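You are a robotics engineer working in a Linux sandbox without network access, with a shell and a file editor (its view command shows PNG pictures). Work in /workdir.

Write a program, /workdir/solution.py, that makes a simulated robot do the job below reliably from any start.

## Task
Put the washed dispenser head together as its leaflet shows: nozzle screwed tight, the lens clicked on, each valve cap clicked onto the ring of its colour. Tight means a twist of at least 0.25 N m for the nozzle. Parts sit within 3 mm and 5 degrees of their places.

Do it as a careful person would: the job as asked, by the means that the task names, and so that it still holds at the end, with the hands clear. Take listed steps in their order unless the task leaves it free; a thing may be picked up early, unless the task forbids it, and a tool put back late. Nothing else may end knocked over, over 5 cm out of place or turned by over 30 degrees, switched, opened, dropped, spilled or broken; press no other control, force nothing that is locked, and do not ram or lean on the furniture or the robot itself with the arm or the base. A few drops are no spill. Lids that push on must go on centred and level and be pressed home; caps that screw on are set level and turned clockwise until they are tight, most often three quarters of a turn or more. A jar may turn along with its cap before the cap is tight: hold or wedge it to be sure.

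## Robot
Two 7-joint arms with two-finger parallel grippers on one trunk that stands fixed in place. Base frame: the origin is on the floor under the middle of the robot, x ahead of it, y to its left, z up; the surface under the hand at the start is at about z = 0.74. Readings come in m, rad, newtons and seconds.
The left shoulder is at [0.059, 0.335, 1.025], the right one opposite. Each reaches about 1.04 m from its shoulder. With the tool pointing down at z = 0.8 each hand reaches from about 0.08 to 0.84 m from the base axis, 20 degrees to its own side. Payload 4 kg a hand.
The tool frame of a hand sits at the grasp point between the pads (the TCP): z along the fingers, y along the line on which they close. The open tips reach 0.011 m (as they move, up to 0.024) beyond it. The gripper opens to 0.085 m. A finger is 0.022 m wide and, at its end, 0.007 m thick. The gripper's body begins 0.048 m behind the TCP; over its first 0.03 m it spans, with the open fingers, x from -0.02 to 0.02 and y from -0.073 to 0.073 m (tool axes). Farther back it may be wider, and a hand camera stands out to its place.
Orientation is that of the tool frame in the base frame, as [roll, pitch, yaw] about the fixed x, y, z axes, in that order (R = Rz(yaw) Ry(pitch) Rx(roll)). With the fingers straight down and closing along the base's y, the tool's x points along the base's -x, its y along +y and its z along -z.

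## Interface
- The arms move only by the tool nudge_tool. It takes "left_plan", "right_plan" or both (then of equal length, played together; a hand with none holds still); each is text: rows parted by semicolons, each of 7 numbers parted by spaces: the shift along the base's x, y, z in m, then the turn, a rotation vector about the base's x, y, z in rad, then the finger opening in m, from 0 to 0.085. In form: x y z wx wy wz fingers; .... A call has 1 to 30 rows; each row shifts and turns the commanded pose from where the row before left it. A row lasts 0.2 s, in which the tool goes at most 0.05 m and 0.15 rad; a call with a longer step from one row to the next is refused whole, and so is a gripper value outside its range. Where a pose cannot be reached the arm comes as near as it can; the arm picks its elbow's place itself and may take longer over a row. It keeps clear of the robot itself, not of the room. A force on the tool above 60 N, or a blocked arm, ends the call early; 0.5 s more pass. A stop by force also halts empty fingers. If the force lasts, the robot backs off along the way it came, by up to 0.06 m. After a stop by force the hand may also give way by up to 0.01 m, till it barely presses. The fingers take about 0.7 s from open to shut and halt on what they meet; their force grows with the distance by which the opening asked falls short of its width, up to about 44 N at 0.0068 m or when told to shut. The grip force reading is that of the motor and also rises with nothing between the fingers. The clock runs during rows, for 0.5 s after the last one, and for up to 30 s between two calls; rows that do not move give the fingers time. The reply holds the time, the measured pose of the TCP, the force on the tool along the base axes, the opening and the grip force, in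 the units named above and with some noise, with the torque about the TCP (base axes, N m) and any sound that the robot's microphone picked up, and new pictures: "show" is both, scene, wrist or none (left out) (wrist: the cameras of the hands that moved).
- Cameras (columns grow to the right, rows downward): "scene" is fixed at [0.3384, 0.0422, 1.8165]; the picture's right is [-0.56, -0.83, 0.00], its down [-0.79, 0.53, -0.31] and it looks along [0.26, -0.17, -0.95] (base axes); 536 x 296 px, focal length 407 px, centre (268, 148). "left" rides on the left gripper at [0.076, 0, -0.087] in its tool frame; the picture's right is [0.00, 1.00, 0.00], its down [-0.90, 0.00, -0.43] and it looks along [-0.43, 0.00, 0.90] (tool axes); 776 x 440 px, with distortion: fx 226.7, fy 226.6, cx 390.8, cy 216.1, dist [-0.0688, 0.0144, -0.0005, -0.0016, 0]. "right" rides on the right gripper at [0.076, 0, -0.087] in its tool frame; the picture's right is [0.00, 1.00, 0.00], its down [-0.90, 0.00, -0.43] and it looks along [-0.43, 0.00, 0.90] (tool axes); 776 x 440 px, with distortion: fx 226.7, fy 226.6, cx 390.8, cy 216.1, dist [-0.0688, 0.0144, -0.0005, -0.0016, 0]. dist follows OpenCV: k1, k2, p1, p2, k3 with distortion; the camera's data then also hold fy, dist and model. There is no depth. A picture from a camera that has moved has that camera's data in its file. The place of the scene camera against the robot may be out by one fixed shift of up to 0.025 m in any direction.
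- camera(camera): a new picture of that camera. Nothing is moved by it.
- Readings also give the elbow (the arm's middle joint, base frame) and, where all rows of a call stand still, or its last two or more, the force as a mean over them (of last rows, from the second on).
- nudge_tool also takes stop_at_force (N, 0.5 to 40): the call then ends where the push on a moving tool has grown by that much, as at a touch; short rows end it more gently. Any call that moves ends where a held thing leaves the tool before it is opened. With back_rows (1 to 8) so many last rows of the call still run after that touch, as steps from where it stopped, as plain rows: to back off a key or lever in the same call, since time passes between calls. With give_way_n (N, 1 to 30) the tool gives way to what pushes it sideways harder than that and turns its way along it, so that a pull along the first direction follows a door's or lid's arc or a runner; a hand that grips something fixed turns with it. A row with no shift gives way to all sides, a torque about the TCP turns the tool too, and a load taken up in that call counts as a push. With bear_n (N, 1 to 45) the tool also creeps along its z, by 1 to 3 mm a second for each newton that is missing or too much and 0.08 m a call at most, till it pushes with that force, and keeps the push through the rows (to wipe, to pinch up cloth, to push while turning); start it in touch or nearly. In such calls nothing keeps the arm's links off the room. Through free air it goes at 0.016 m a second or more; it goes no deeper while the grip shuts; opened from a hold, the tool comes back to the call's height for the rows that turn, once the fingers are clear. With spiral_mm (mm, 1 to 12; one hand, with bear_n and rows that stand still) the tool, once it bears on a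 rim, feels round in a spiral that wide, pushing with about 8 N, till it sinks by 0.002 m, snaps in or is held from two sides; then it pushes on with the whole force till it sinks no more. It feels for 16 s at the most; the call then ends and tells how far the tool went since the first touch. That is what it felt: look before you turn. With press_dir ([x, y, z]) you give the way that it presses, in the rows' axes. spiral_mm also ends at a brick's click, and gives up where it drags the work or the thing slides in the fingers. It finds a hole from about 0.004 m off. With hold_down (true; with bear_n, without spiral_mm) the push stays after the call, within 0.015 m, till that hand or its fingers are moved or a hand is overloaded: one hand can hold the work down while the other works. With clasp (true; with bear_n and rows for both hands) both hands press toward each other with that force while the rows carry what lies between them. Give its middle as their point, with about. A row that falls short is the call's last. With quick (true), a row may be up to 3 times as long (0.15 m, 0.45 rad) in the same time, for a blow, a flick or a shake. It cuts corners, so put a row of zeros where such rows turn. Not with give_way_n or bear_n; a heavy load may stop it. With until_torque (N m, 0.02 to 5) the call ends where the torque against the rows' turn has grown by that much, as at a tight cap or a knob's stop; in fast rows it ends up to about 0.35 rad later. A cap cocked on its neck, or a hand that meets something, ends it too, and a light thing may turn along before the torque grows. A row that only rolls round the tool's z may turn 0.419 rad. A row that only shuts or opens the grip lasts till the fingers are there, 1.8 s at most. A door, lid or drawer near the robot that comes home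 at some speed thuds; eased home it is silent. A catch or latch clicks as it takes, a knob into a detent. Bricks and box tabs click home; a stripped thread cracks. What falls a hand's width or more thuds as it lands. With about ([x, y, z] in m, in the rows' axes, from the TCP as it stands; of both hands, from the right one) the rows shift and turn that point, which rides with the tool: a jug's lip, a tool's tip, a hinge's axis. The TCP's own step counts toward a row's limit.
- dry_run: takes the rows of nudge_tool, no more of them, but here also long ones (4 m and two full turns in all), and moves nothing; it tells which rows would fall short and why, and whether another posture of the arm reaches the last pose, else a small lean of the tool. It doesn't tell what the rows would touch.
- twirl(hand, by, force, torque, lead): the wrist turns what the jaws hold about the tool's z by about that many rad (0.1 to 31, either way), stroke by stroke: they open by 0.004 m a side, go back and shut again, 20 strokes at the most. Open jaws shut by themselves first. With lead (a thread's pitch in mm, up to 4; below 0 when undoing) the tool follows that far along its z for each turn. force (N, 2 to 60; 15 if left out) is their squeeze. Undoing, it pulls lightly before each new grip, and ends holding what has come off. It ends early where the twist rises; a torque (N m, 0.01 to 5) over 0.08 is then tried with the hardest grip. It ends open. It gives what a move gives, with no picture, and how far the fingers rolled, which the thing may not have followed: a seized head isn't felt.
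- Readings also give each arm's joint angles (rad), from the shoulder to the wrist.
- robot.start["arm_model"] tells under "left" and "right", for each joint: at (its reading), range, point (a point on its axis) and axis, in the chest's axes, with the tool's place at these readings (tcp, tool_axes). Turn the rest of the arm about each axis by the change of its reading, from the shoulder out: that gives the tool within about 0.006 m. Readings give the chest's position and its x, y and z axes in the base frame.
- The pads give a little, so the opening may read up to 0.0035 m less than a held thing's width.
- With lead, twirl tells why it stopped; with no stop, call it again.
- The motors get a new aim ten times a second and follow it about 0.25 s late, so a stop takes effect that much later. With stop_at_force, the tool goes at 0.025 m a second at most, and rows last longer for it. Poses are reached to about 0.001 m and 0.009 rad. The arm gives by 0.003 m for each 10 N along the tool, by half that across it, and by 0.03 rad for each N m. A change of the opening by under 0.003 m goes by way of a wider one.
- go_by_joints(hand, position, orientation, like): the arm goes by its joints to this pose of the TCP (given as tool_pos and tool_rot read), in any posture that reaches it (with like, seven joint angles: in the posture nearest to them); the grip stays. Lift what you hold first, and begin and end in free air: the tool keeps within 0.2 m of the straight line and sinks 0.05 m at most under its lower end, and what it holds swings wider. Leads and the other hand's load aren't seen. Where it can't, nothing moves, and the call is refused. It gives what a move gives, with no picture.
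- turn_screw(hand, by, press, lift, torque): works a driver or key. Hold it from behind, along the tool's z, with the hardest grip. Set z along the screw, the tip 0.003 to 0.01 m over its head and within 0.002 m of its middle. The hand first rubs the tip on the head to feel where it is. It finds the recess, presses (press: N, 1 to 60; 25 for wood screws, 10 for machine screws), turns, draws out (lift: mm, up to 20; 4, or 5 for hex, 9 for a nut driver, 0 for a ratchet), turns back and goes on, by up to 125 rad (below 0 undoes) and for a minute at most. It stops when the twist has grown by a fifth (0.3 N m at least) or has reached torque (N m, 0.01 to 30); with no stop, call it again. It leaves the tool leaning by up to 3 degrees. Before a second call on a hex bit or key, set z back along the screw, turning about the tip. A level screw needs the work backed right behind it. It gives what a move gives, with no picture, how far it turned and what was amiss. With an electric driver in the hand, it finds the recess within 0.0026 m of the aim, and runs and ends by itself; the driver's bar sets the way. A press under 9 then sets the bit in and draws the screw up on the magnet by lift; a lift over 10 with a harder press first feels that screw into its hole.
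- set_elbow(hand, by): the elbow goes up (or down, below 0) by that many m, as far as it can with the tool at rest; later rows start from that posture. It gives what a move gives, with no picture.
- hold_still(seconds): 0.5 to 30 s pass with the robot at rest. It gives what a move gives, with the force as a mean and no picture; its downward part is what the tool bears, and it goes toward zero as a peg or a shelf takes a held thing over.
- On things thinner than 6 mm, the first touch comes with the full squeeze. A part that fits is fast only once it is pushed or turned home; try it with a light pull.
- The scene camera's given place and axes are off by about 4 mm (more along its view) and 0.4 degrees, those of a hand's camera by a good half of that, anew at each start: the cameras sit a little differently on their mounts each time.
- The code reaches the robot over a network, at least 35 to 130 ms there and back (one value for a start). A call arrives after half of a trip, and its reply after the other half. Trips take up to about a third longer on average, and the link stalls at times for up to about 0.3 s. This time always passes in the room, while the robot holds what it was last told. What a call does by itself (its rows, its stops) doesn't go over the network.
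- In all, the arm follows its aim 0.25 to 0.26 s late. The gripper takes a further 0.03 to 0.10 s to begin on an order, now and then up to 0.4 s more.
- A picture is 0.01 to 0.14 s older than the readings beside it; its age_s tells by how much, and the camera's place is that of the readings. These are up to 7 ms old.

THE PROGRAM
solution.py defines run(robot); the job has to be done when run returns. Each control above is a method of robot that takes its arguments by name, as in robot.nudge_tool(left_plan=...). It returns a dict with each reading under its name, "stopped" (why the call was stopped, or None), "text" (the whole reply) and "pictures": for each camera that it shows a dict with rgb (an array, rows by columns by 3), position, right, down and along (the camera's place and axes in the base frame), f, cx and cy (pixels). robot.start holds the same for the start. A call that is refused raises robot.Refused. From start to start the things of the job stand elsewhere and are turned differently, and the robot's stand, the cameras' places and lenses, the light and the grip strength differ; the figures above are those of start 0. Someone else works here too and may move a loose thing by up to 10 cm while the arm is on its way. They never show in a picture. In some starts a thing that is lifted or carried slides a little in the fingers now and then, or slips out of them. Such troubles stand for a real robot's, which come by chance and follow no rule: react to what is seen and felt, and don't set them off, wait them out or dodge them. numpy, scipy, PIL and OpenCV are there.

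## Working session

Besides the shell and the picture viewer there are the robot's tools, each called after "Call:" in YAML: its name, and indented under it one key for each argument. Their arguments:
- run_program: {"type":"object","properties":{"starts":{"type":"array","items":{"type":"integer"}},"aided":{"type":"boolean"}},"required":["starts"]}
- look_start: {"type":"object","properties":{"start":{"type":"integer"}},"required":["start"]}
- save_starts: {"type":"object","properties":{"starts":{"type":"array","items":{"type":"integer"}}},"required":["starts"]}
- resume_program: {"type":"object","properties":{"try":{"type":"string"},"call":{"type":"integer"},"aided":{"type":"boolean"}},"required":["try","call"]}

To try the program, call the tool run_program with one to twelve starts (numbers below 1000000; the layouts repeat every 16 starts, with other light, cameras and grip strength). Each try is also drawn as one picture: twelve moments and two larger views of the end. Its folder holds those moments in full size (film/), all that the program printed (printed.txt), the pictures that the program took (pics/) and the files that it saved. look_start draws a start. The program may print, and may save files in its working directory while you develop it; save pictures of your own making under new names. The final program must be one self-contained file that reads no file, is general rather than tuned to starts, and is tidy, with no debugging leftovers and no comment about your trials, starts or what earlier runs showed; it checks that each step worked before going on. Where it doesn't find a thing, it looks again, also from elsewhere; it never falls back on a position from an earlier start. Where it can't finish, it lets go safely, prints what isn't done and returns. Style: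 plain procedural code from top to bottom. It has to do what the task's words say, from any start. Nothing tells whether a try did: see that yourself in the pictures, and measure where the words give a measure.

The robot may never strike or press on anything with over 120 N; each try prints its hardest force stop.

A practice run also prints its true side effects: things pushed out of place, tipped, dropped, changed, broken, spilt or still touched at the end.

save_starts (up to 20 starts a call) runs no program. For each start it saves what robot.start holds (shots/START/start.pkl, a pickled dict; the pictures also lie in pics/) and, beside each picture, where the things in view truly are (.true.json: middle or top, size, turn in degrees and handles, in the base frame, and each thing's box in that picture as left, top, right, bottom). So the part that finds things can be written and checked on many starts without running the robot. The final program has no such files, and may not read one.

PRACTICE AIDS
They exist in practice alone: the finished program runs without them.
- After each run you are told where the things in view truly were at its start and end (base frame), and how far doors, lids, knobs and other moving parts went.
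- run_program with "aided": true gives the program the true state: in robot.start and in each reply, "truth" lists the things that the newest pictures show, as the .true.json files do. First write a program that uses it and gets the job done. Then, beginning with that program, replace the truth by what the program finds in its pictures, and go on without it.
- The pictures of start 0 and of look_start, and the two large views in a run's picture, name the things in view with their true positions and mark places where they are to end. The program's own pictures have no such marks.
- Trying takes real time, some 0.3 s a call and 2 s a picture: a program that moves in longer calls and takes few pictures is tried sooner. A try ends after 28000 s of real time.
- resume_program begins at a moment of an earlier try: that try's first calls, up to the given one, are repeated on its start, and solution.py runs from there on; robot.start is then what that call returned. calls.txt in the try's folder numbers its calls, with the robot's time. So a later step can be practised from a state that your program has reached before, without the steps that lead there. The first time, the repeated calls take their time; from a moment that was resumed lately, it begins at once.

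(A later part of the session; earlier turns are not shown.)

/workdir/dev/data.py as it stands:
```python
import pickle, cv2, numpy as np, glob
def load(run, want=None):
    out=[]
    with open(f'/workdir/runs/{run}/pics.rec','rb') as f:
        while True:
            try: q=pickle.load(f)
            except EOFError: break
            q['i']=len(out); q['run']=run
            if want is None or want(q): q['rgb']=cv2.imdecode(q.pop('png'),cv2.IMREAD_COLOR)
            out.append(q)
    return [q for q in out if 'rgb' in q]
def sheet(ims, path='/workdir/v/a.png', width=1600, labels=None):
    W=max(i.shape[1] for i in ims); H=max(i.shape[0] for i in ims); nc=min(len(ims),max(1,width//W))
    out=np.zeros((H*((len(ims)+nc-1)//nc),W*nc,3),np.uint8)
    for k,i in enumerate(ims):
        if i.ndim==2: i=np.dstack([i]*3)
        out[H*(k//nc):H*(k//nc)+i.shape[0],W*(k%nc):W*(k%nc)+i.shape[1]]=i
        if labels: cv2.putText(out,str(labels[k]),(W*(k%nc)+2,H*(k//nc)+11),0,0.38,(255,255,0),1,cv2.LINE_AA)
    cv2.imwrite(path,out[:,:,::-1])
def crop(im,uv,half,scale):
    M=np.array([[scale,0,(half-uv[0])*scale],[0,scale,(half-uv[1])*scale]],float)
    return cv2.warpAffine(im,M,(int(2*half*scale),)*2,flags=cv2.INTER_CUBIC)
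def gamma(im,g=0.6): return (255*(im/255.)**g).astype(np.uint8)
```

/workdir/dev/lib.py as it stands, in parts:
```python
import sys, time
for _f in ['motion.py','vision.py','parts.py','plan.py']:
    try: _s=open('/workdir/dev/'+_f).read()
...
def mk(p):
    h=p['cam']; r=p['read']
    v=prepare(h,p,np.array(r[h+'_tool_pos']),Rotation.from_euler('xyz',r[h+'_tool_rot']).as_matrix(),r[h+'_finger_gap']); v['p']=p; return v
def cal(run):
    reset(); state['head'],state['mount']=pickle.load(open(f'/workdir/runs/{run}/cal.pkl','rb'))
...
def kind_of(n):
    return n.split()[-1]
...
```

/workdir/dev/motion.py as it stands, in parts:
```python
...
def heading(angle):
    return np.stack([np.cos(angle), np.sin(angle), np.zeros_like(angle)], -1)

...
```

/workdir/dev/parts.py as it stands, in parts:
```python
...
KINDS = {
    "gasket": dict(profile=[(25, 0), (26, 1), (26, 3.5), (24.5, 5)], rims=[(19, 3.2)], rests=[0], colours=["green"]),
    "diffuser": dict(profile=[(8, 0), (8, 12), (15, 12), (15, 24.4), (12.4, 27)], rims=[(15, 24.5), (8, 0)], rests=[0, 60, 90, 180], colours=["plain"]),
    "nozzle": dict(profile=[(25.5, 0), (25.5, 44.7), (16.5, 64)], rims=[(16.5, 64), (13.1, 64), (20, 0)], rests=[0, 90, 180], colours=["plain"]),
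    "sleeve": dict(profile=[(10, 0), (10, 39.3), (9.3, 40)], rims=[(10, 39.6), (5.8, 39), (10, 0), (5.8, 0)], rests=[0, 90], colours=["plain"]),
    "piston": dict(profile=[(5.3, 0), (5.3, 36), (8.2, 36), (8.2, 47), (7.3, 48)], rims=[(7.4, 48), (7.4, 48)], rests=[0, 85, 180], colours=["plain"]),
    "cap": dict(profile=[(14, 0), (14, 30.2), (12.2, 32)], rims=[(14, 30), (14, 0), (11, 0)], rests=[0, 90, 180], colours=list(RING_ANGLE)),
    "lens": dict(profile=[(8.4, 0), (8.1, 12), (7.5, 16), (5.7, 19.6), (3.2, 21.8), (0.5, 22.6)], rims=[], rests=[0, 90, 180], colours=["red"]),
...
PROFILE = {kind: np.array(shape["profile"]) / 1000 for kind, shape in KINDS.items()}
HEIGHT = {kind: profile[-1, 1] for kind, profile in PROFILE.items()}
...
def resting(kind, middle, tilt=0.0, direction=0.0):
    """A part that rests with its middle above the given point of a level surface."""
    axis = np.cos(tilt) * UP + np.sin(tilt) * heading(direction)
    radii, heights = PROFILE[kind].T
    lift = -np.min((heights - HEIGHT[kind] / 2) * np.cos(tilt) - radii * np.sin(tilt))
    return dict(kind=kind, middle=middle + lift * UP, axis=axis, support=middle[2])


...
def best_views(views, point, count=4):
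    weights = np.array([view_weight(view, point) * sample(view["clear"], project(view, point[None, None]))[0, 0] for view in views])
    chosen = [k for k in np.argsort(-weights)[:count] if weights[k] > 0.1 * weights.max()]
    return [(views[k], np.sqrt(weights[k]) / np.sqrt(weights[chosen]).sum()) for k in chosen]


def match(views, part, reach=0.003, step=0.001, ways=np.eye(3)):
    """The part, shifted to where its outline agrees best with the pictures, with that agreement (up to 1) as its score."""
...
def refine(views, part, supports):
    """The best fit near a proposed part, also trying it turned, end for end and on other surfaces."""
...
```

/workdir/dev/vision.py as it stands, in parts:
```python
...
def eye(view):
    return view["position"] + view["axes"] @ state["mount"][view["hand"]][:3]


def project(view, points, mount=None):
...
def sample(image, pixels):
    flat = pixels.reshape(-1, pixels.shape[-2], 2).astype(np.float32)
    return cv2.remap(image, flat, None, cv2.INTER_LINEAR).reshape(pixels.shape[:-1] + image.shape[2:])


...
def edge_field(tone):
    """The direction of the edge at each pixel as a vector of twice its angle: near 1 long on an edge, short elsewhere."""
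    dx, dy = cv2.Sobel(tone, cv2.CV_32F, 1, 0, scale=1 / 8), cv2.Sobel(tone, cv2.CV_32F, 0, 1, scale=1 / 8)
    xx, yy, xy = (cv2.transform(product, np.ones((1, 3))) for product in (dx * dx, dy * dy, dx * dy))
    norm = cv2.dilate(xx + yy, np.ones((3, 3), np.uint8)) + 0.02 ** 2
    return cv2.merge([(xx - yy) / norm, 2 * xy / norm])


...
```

View /workdir/v/a.png

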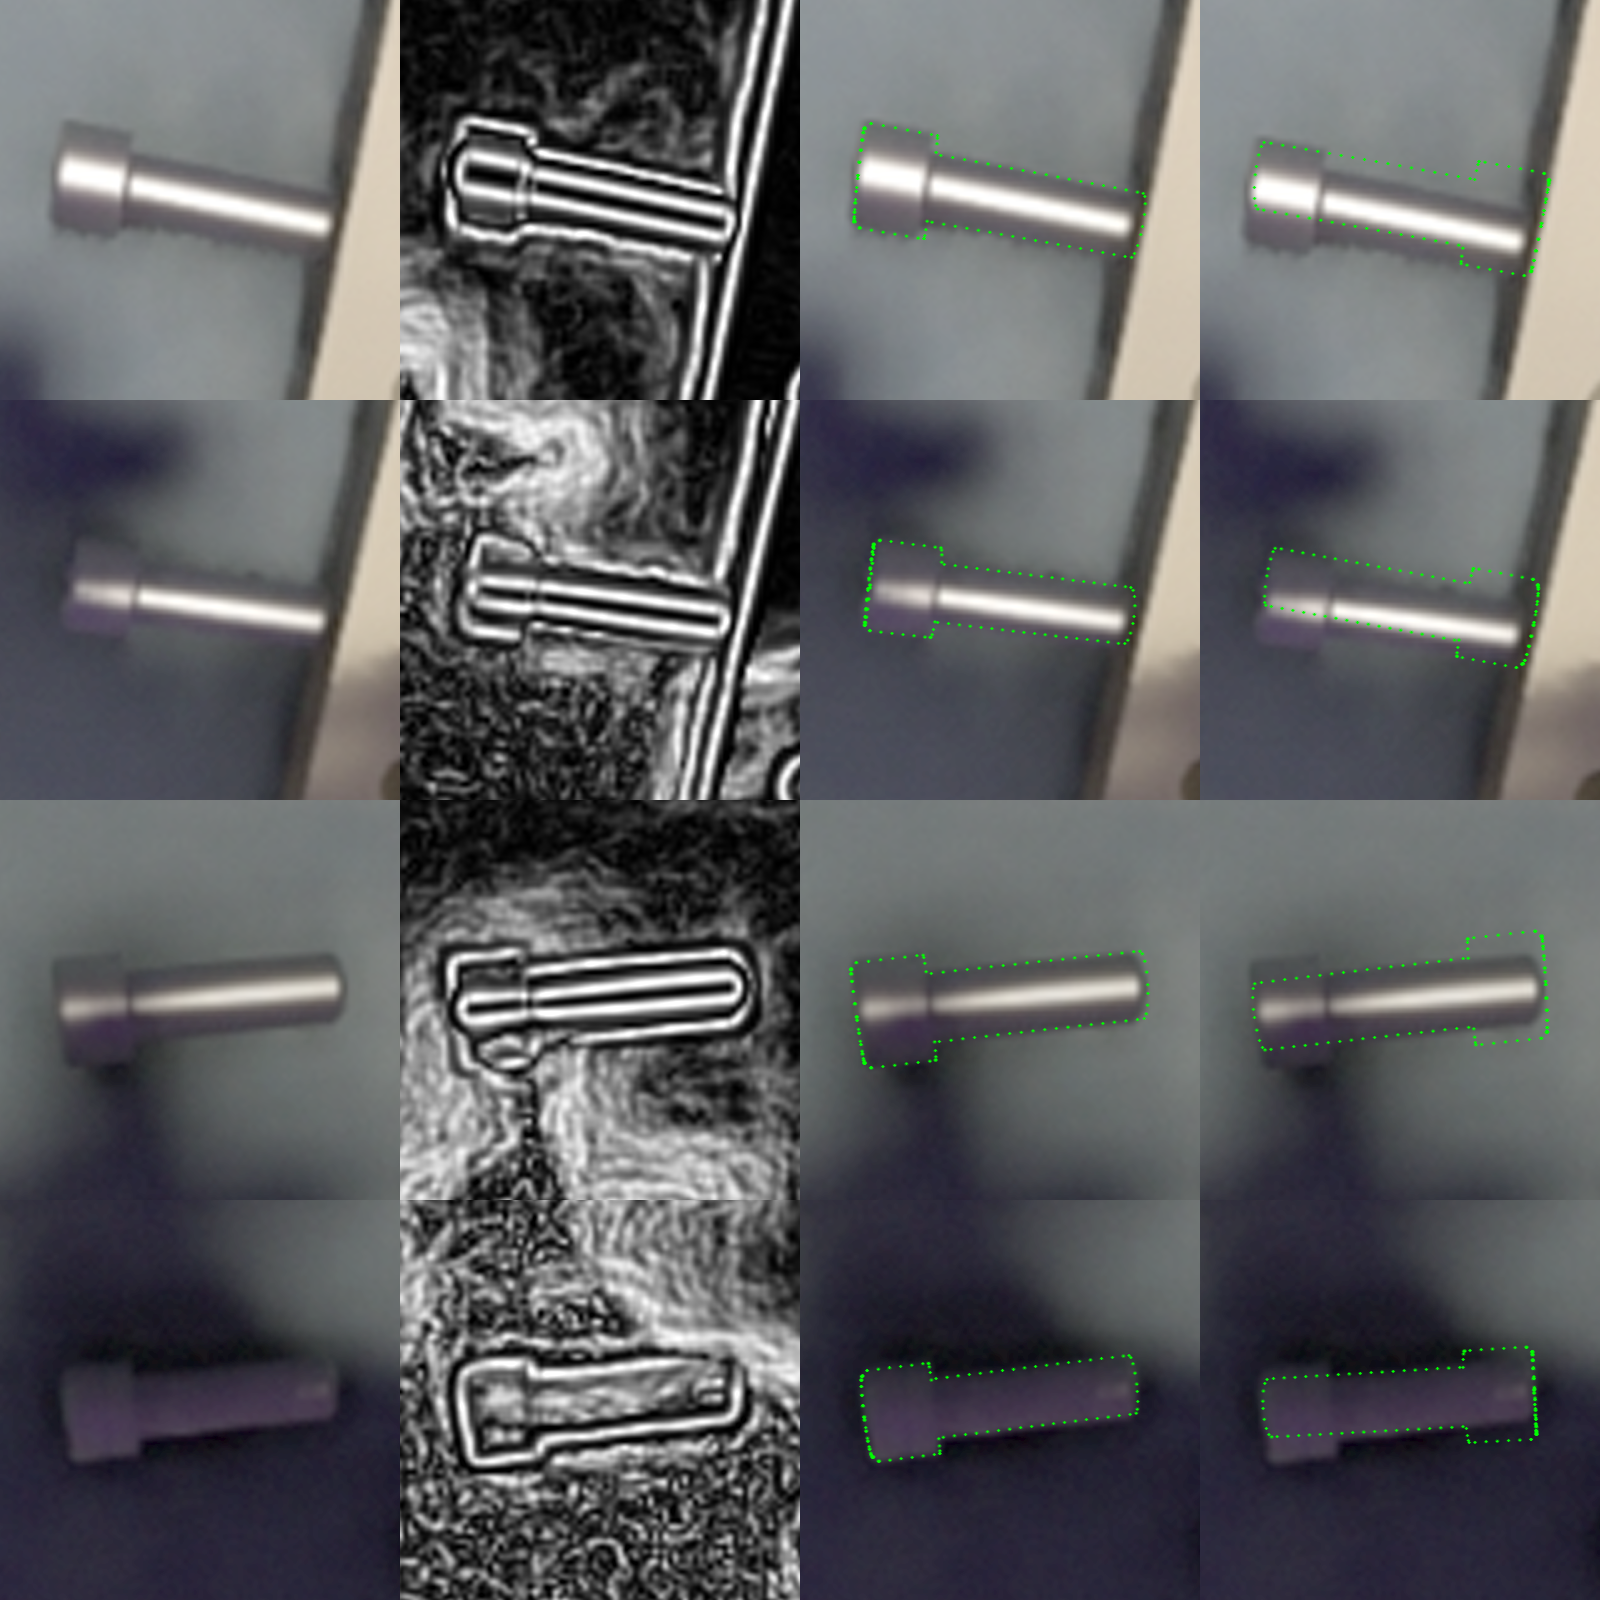

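```bash
cd /workdir/dev && python - <<'EOF'
s=open('vision.py').read()
s=s.replace('''    xx, yy, xy = (cv2.transform(product, np.ones((1, 3))) for product in (dx * dx, dy * dy, dx * dy))
    norm = cv2.dilate(xx + yy, np.ones((3, 3), np.uint8)) + 0.02 ** 2
''','''    xx, yy, xy = (cv2.transform(product, np.array([[EP[0], 1, 1]])) for product in (dx * dx, dy * dy, dx * dy))
    norm = cv2.dilate(xx + yy, np.ones((3, 3), np.uint8)) + EP[1] * cv2.erode(xx + yy, np.ones((5, 5), np.uint8)) + EP[2] ** 2
''')
s="\nEP=[1,0,0.02]"+s
open('vision.py','w').write(s)
EOF
cat > t16.py <<'EOF'
from lib import *
# benchmark: true vs best wrong hypothesis for fallen parts, close and survey views
cases=[]
for run in ['009_start0','009_start1','009_start2','009_start11']:
    cal(run); S=load(run,lambda q:q['tag']=='survey2'); V=[mk(p) for p in S]
    ps=load(run,lambda q:q['tag'] and q['tag'][:3] in ('A2 ','B2 '))
    for k in range(0,len(ps),2):
        W=[mk(p) for p in ps[k:k+2]]; kind=kind_of(ps[k]['tag'])
        if kind not in KINDS: continue
        t=min([t for t in ps[k]['truth'] if kind_of(t['name'])==kind],key=lambda t:np.linalg.norm((t['centre']-eye(W[0]))[:2]))
        c=np.r_[t['centre'][:2],0.74]
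        L=[match(W,resting(kind,c,np.radians(t['tilt']),d),0.003,0.0005) for d in np.radians(np.arange(0,360,3) if t['tilt']<170 else [0])]
        b=refine(W,max(L,key=evidence),[0.74])
        w=max([l for l in L if l['axis']@b['axis']<-0.5] or [match(W,resting(kind,c))],key=evidence)
        cases.append((run,kind,t['tilt'],b,w,ps[k:k+2],[v['p'] for v,_ in best_views(V,b['middle'])]))
pickle.dump(cases,open('/tmp/cases.pkl','wb'))
EOF
python t16.py; cat > t17.py <<'EOF'
from lib import *
cases=pickle.load(open('/tmp/cases.pkl','rb'))
print([c[1][:3]+str(c[2]) for c in cases])
def ev(sel=None):
    o=[]
    for run,kind,tilt,b,w,close,far in cases:
        if sel and kind!=sel: continue
        cal(run); key=(id(b),tuple(EP))
        if key not in cache: cache[key]=[mk(p) for p in close],[mk(p) for p in far]
        W,V=cache[key]
        o.append([match(X,h,0.001,0.00033)['score'] for X in (W,V) for h in (b,w)])
    return np.array(o)
cache={}
for e in ([1,0,0.02],[1,6,0.02],[0.4,6,0.015],[0.4,6,0.01],[0.2,6,0.01]):
    EP[:]=e; cache={}; o=ev(); print(e,o.mean(0),'\n  close',o[:,0],'\n   diff',o[:,0]-o[:,1],'\n  far  ',o[:,2])
EP[:]=[0.4,6,0.012]; cache={}
for b in (9.5,10,10.5,11):
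    KINDS['cap']['rims']=[(14,30),(b,0),(13.5,0.3)]; print('bore',b,ev('cap').ravel())
for s,h,r in ((5.3,36,8.2),(5,36,8.2),(4.75,36,8.2),(5,36.5,8.2),(5,35.5,8.2),(5,36,8.5),(5,36,8)):
    PROFILE['piston']=np.array([(s-1,0),(s,1.5),(s,h),(r,h),(r,47),(r-1,48)])/1000; print(s,h,r,ev('piston').mean(0))
EOF
python t17.py
```

```text
['pis85', 'cap180', 'len90', 'pis85', 'pis85', 'cap90', 'sle90', 'pis85', 'cap90', 'pis85', 'sle90', 'sle90', 'pis85']
[1, 0, 0.02] [0.56 0.46 0.48 0.4 ] 
  close [0.42 0.58 0.65 0.58 0.53 0.63 0.64 0.5  0.64 0.48 0.62 0.62 0.41] 
   diff [ 0.18 -0.08  0.15  0.24  0.25  0.04  0.04  0.26  0.08  0.15 -0.01  0.05  0.01] 
  far   [0.39 0.67 0.67 0.33 0.48 0.58 0.48 0.48 0.59 0.42 0.46 0.46 0.25]
[1, 6, 0.02] [0.47 0.38 0.4  0.32] 
  close [0.36 0.49 0.51 0.46 0.44 0.46 0.6  0.43 0.48 0.4  0.54 0.55 0.33] 
   diff [ 0.15 -0.06  0.12  0.21  0.22 -0.01  0.04  0.25  0.04  0.14 -0.02  0.05 -0.02] 
  far   [0.33 0.55 0.53 0.29 0.4  0.42 0.44 0.44 0.43 0.37 0.41 0.42 0.22]
[0.4, 6, 0.015] [0.46 0.38 0.41 0.33] 
  close [0.35 0.51 0.53 0.43 0.41 0.47 0.59 0.41 0.49 0.39 0.52 0.54 0.32] 
   diff [ 0.14 -0.07  0.13  0.19  0.22 -0.01  0.04  0.24  0.05  0.15 -0.01  0.04 -0.02] 
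  far   [0.32 0.56 0.54 0.29 0.39 0.43 0.45 0.43 0.43 0.37 0.41 0.42 0.22]
[0.4, 6, 0.01] [0.46 0.38 0.41 0.33] 
  close [0.35 0.51 0.53 0.43 0.42 0.47 0.59 0.41 0.49 0.39 0.53 0.54 0.32] 
   diff [ 0.14 -0.07  0.13  0.19  0.22 -0.01  0.04  0.24  0.05  0.15 -0.02  0.04 -0.02] 
  far   [0.33 0.56 0.54 0.29 0.4  0.44 0.45 0.44 0.43 0.38 0.41 0.42 0.22]
[0.2, 6, 0.01] [0.45 0.37 0.41 0.34] 
  close [0.35 0.51 0.54 0.41 0.39 0.47 0.59 0.4  0.49 0.38 0.51 0.53 0.32] 
   diff [ 0.13 -0.05  0.13  0.18  0.2  -0.01  0.04  0.23  0.06  0.15 -0.01  0.04 -0.02] 
  far   [0.33 0.56 0.56 0.29 0.39 0.44 0.47 0.43 0.43 0.38 0.42 0.43 0.23]
bore 9.5 [0.48 0.58 0.53 0.54 0.47 0.48 0.44 0.43 0.5  0.44 0.44 0.45]
bore 10 [0.51 0.58 0.53 0.54 0.47 0.48 0.44 0.43 0.51 0.44 0.44 0.45]
bore 10.5 [0.52 0.58 0.54 0.54 0.47 0.48 0.44 0.43 0.51 0.44 0.44 0.45]
bore 11 [0.51 0.58 0.53 0.54 0.47 0.48 0.44 0.43 0.51 0.44 0.44 0.45]
5.3 36 8.2 [0.39 0.23 0.35 0.19]
5 36 8.2 [0.35 0.23 0.33 0.18]
4.75 36 8.2 [0.33 0.22 0.32 0.18]
5 36.5 8.2 [0.36 0.23 0.33 0.19]
5 35.5 8.2 [0.35 0.23 0.33 0.19]
5 36 8.5 [0.36 0.23 0.33 0.18]
5 36 8 [0.35 0.23 0.33 0.19]
```

```bash
cd /workdir/dev && python - <<'EOF'
s=open('vision.py').read()
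s=s.replace("np.array([[EP[0], 1, 1]])","np.ones((1, 3))").replace(" + EP[1] * cv2.erode(xx + yy, np.ones((5, 5), np.uint8)) + EP[2] ** 2"," + 0.02 ** 2").replace("\nEP=[1,0,0.02]","")
open('vision.py','w').write(s)
s=open('parts.py').read()
s=s.replace("profile=[(5.3, 0), (5.3, 36), (8.2, 36), (8.2, 47), (7.3, 48)]","profile=[(4.5, 0), (5.4, 1.5), (5.4, 36), (8.2, 36), (8.2, 47), (7.3, 48)]").replace("(14, 0), (11, 0)]","(14, 0), (10.5, 0)]")
s+='''

def circle_about(axis, count):
    return heading(np.arange(count) * 2 * np.pi / count)[:, :2] @ np.linalg.svd(axis[None])[2][1:]


def hollowness(views, cap, end):
    """Above 0 where the top (end 1) or the foot (end -1) of a cap looks open, below 0 where it looks closed."""
    outward = end * cap["axis"]
    centre = cap["middle"] + outward * HEIGHT["cap"] / 2
    result = []
    for view, weight in best_views(views, centre):
        ray = eye(view) - centre
        facing = ray @ outward / np.linalg.norm(ray)
        if facing > 0.3:
            inner, outer = sample(view["tone"], project(view, centre + np.multiply.outer((0.0085, 0.0118), circle_about(outward, 24))))
            result.append((np.median(np.linalg.norm(outer - inner, axis=1)), facing))
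    return result
'''
open('parts.py','w').write(s)
EOF
cat > t18.py <<'EOF'
from lib import *
cases=pickle.load(open('/tmp/cases.pkl','rb'))
f=lambda r:' '.join('%.2f(%.1f)'%x for x in r)
for run,kind,tilt,b,w,close,far in cases:
    if kind!='cap': continue
    cal(run); W,V=[mk(p) for p in close],[mk(p) for p in far]
    print(run,tilt,'close top',f(hollowness(W,b,1)),'foot',f(hollowness(W,b,-1)),'| far top',f(hollowness(V,b,1)),'foot',f(hollowness(V,b,-1)))
for run in ['009_start0','009_start1','009_start2','009_start11']:
    cal(run); ps=load(run,lambda q:q['tag'] and (q['tag']=='survey' or q['tag'][:2] in('A ','B ') and 'cap' in q['tag']))
    S=[mk(p) for p in ps if p['tag']=='survey']
    for k,p in enumerate(ps):
        if p['tag'][0]!='A': continue
        V=[mk(q) for q in ps[k:k+2]]
        t=[t for t in p['truth'] if t['name']==p['tag'][2:]][0]
        b=match(V,resting('cap',np.r_[t['centre'][:2],0.74]),0.001,0.0002)
        print(t['name'],f(hollowness(V,b,1)),'|',f(hollowness(S,b,1)))
EOF
python t18.py
```

```text
009_start0 180 close top  foot 0.67(1.0) 0.35(0.9) | far top  foot 0.41(1.0) 0.71(0.7) 0.91(0.7)
009_start1 90 close top  foot  | far top 0.26(0.3) foot 0.57(0.4) 0.59(0.8)
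009_start2 90 close top  foot 0.23(0.3) | far top  foot 0.37(0.5) 0.38(0.6)
yellow valve cap 0.15(1.0) 0.12(0.9) | 0.11(1.0) 0.51(0.6)
blue valve cap 0.16(1.0) 0.17(0.9) | 0.23(1.0) 0.11(0.8) 0.10(0.7) 0.16(0.6)
orange valve cap 0.15(1.0) 0.10(0.9) | 0.18(1.0) 0.36(0.8) 0.36(0.6) 0.68(0.6)
red valve cap 0.18(1.0) 0.22(0.9) | 0.19(0.9) 0.28(0.8) 0.17(0.6) 0.38(0.5)
yellow valve cap 0.15(1.0) 0.14(0.9) | 0.36(0.9) 0.05(0.8) 0.73(0.6)
blue valve cap 0.18(1.0) 0.12(0.9) | 0.15(1.0) 0.17(0.7)
red valve cap 0.20(1.0) 0.11(0.9) | 0.09(0.9) 0.15(0.9) 0.52(0.7)
yellow valve cap 0.08(1.0) 0.15(0.9) | 0.15(1.0) 0.44(0.8) 0.25(0.8) 0.59(0.7)
blue valve cap 0.14(1.0) 0.15(0.9) | 0.17(1.0) 0.13(0.7)
orange valve cap 0.18(1.0) 0.22(0.9) | 0.14(1.0) 0.56(0.8) 0.45(0.7) 0.44(0.6)
red valve cap 0.13(1.0) 0.19(0.9) | 0.15(1.0) 0.23(0.8)
blue valve cap 0.17(1.0) 0.19(0.9) | 0.13(1.0) 0.09(0.8)
yellow valve cap 0.16(1.0) 0.16(0.9) | 0.14(0.9) 0.52(0.9) 0.30(0.8) 0.69(0.7)
orange valve cap 0.15(1.0) 0.15(0.9) | 0.11(0.9) 0.10(0.8) 0.70(0.7) 0.55(0.6)
```

```bash
cd /workdir/dev && python - <<'EOF'
s=open('parts.py').read()
s=s.replace("(0.0085, 0.0118)","(0.009, 0.0114)").replace("np.median(np.linalg.norm(outer - inner, axis=1))","np.median((outer - inner)[:, 0])")
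open('parts.py','w').write(s)
EOF
python t18.py
```

```text
009_start0 180 close top  foot 0.60(1.0) -0.02(0.9) | far top  foot 0.40(1.0) 0.50(0.7) 0.75(0.7)
009_start1 90 close top  foot  | far top 0.06(0.3) foot 0.38(0.4) 0.45(0.8)
009_start2 90 close top  foot 0.09(0.3) | far top  foot 0.15(0.5) 0.11(0.6)
yellow valve cap -0.03(1.0) -0.02(0.9) | -0.05(1.0) 0.12(0.6)
blue valve cap -0.04(1.0) -0.08(0.9) | -0.10(1.0) -0.00(0.8) -0.01(0.7) 0.02(0.6)
orange valve cap -0.04(1.0) -0.04(0.9) | -0.10(1.0) 0.06(0.8) 0.04(0.6) 0.14(0.6)
red valve cap -0.04(1.0) -0.09(0.9) | -0.08(0.9) 0.08(0.8) 0.04(0.6) 0.10(0.5)
yellow valve cap -0.05(1.0) 0.03(0.9) | 0.06(0.9) 0.00(0.8) 0.13(0.6)
blue valve cap -0.06(1.0) 0.04(0.9) | -0.09(1.0) 0.03(0.7)
red valve cap -0.06(1.0) -0.01(0.9) | -0.03(0.9) -0.00(0.9) 0.14(0.7)
yellow valve cap -0.01(1.0) -0.00(0.9) | -0.06(1.0) 0.06(0.8) 0.02(0.8) 0.06(0.7)
blue valve cap -0.04(1.0) -0.07(0.9) | -0.09(1.0) 0.01(0.7)
orange valve cap -0.07(1.0) -0.13(0.9) | -0.07(1.0) 0.11(0.8) 0.10(0.7) 0.10(0.6)
red valve cap -0.01(1.0) 0.02(0.9) | -0.08(1.0) 0.03(0.8)
blue valve cap 0.01(1.0) 0.02(0.9) | -0.07(1.0) -0.00(0.8)
yellow valve cap -0.02(1.0) -0.05(0.9) | -0.06(0.9) 0.08(0.9) 0.06(0.8) 0.11(0.7)
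orange valve cap -0.04(1.0) -0.06(0.9) | 0.01(0.9) 0.02(0.8) 0.14(0.7) 0.12(0.6)
```

```bash
cd /workdir; ls -la . dev runs | head -100
```

```text
.:
total 48
drwxr-xr-x  8 agent agent 4096 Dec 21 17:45 .
drwxr-xr-x 22 root  root  4096 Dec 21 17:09 ..
drwxr-xr-x  2 agent agent 4096 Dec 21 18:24 dev
drwxr-xr-x  2 agent agent 4096 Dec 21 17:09 pics
drwxr-xr-x 13 agent agent 4096 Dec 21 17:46 runs
drwxr-xr-x 18 agent agent 4096 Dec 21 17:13 shots
-rw-r--r--  1 agent agent 8332 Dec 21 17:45 solution.py
drwxr-xr-x  3 agent agent 4096 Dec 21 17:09 start0
drwxr-xr-x  2 agent agent 4096 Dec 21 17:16 v

dev:
total 136
drwxr-xr-x 2 agent agent  4096 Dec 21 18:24 .
drwxr-xr-x 8 agent agent  4096 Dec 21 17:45 ..
-rw-r--r-- 1 agent agent  3335 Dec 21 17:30 base.py
-rw-r--r-- 1 agent agent  1196 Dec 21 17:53 data.py
-rw-r--r-- 1 agent agent  2295 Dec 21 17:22 geo.py
-rw-r--r-- 1 agent agent  1361 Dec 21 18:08 lib.py
-rw-r--r-- 1 agent agent  2874 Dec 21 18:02 motion.py
-rw-r--r-- 1 agent agent 11257 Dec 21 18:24 parts.py
-rw-r--r-- 1 agent agent   938 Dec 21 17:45 rec.py
-rw-r--r-- 1 agent agent   658 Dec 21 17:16 show.py
-rw-r--r-- 1 agent agent   587 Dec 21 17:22 t1.py
-rw-r--r-- 1 agent agent   925 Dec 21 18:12 t10.py
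-rw-r--r-- 1 agent agent   968 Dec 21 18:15 t11.py
-rw-r--r-- 1 agent agent   892 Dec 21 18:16 t12.py
-rw-r--r-- 1 agent agent   979 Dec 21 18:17 t13.py
-rw-r--r-- 1 agent agent  1256 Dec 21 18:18 t14.py
-rw-r--r-- 1 agent agent   884 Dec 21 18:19 t15.py
-rw-r--r-- 1 agent agent  1065 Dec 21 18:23 t16.py
-rw-r--r-- 1 agent agent  1033 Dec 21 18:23 t17.py
-rw-r--r-- 1 agent agent   941 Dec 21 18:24 t18.py
-rw-r--r-- 1 agent agent  1733 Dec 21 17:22 t2.py
-rw-r--r-- 1 agent agent   741 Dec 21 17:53 t3.py
-rw-r--r-- 1 agent agent  1127 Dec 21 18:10 t4.py
-rw-r--r-- 1 agent agent   766 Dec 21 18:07 t5.py
-rw-r--r-- 1 agent agent   886 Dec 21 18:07 t6.py
-rw-r--r-- 1 agent agent  2270 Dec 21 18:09 t7.py
-rw-r--r-- 1 agent agent  1361 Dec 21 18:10 t8.py
-rw-r--r-- 1 agent agent  1224 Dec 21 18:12 t9.py
-rw-r--r-- 1 agent agent  9400 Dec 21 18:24 vision.py
-rw-r--r-- 1 agent agent   276 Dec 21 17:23 x0.pkl

runs:
total 52
drwxr-xr-x 13 agent agent 4096 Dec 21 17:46 .
drwxr-xr-x  8 agent agent 4096 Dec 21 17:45 ..
drwxr-xr-x  3 agent agent 4096 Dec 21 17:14 002_start8
drwxr-xr-x  4 agent agent 4096 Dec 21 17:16 003_start0
drwxr-xr-x  4 agent agent 4096 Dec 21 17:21 004_start0
drwxr-xr-x  4 agent agent 4096 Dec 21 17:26 005_start0
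drwxr-xr-x  4 agent agent 4096 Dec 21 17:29 006_start0
drwxr-xr-x  4 agent agent 4096 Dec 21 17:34 007_start0
drwxr-xr-x  4 agent agent 4096 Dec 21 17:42 008_start0
drwxr-xr-x  4 agent agent 4096 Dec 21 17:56 009_start0
drwxr-xr-x  4 agent agent 4096 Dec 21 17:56 009_start1
drwxr-xr-x  4 agent agent 4096 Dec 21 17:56 009_start11
drwxr-xr-x  4 agent agent 4096 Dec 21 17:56 009_start2
```

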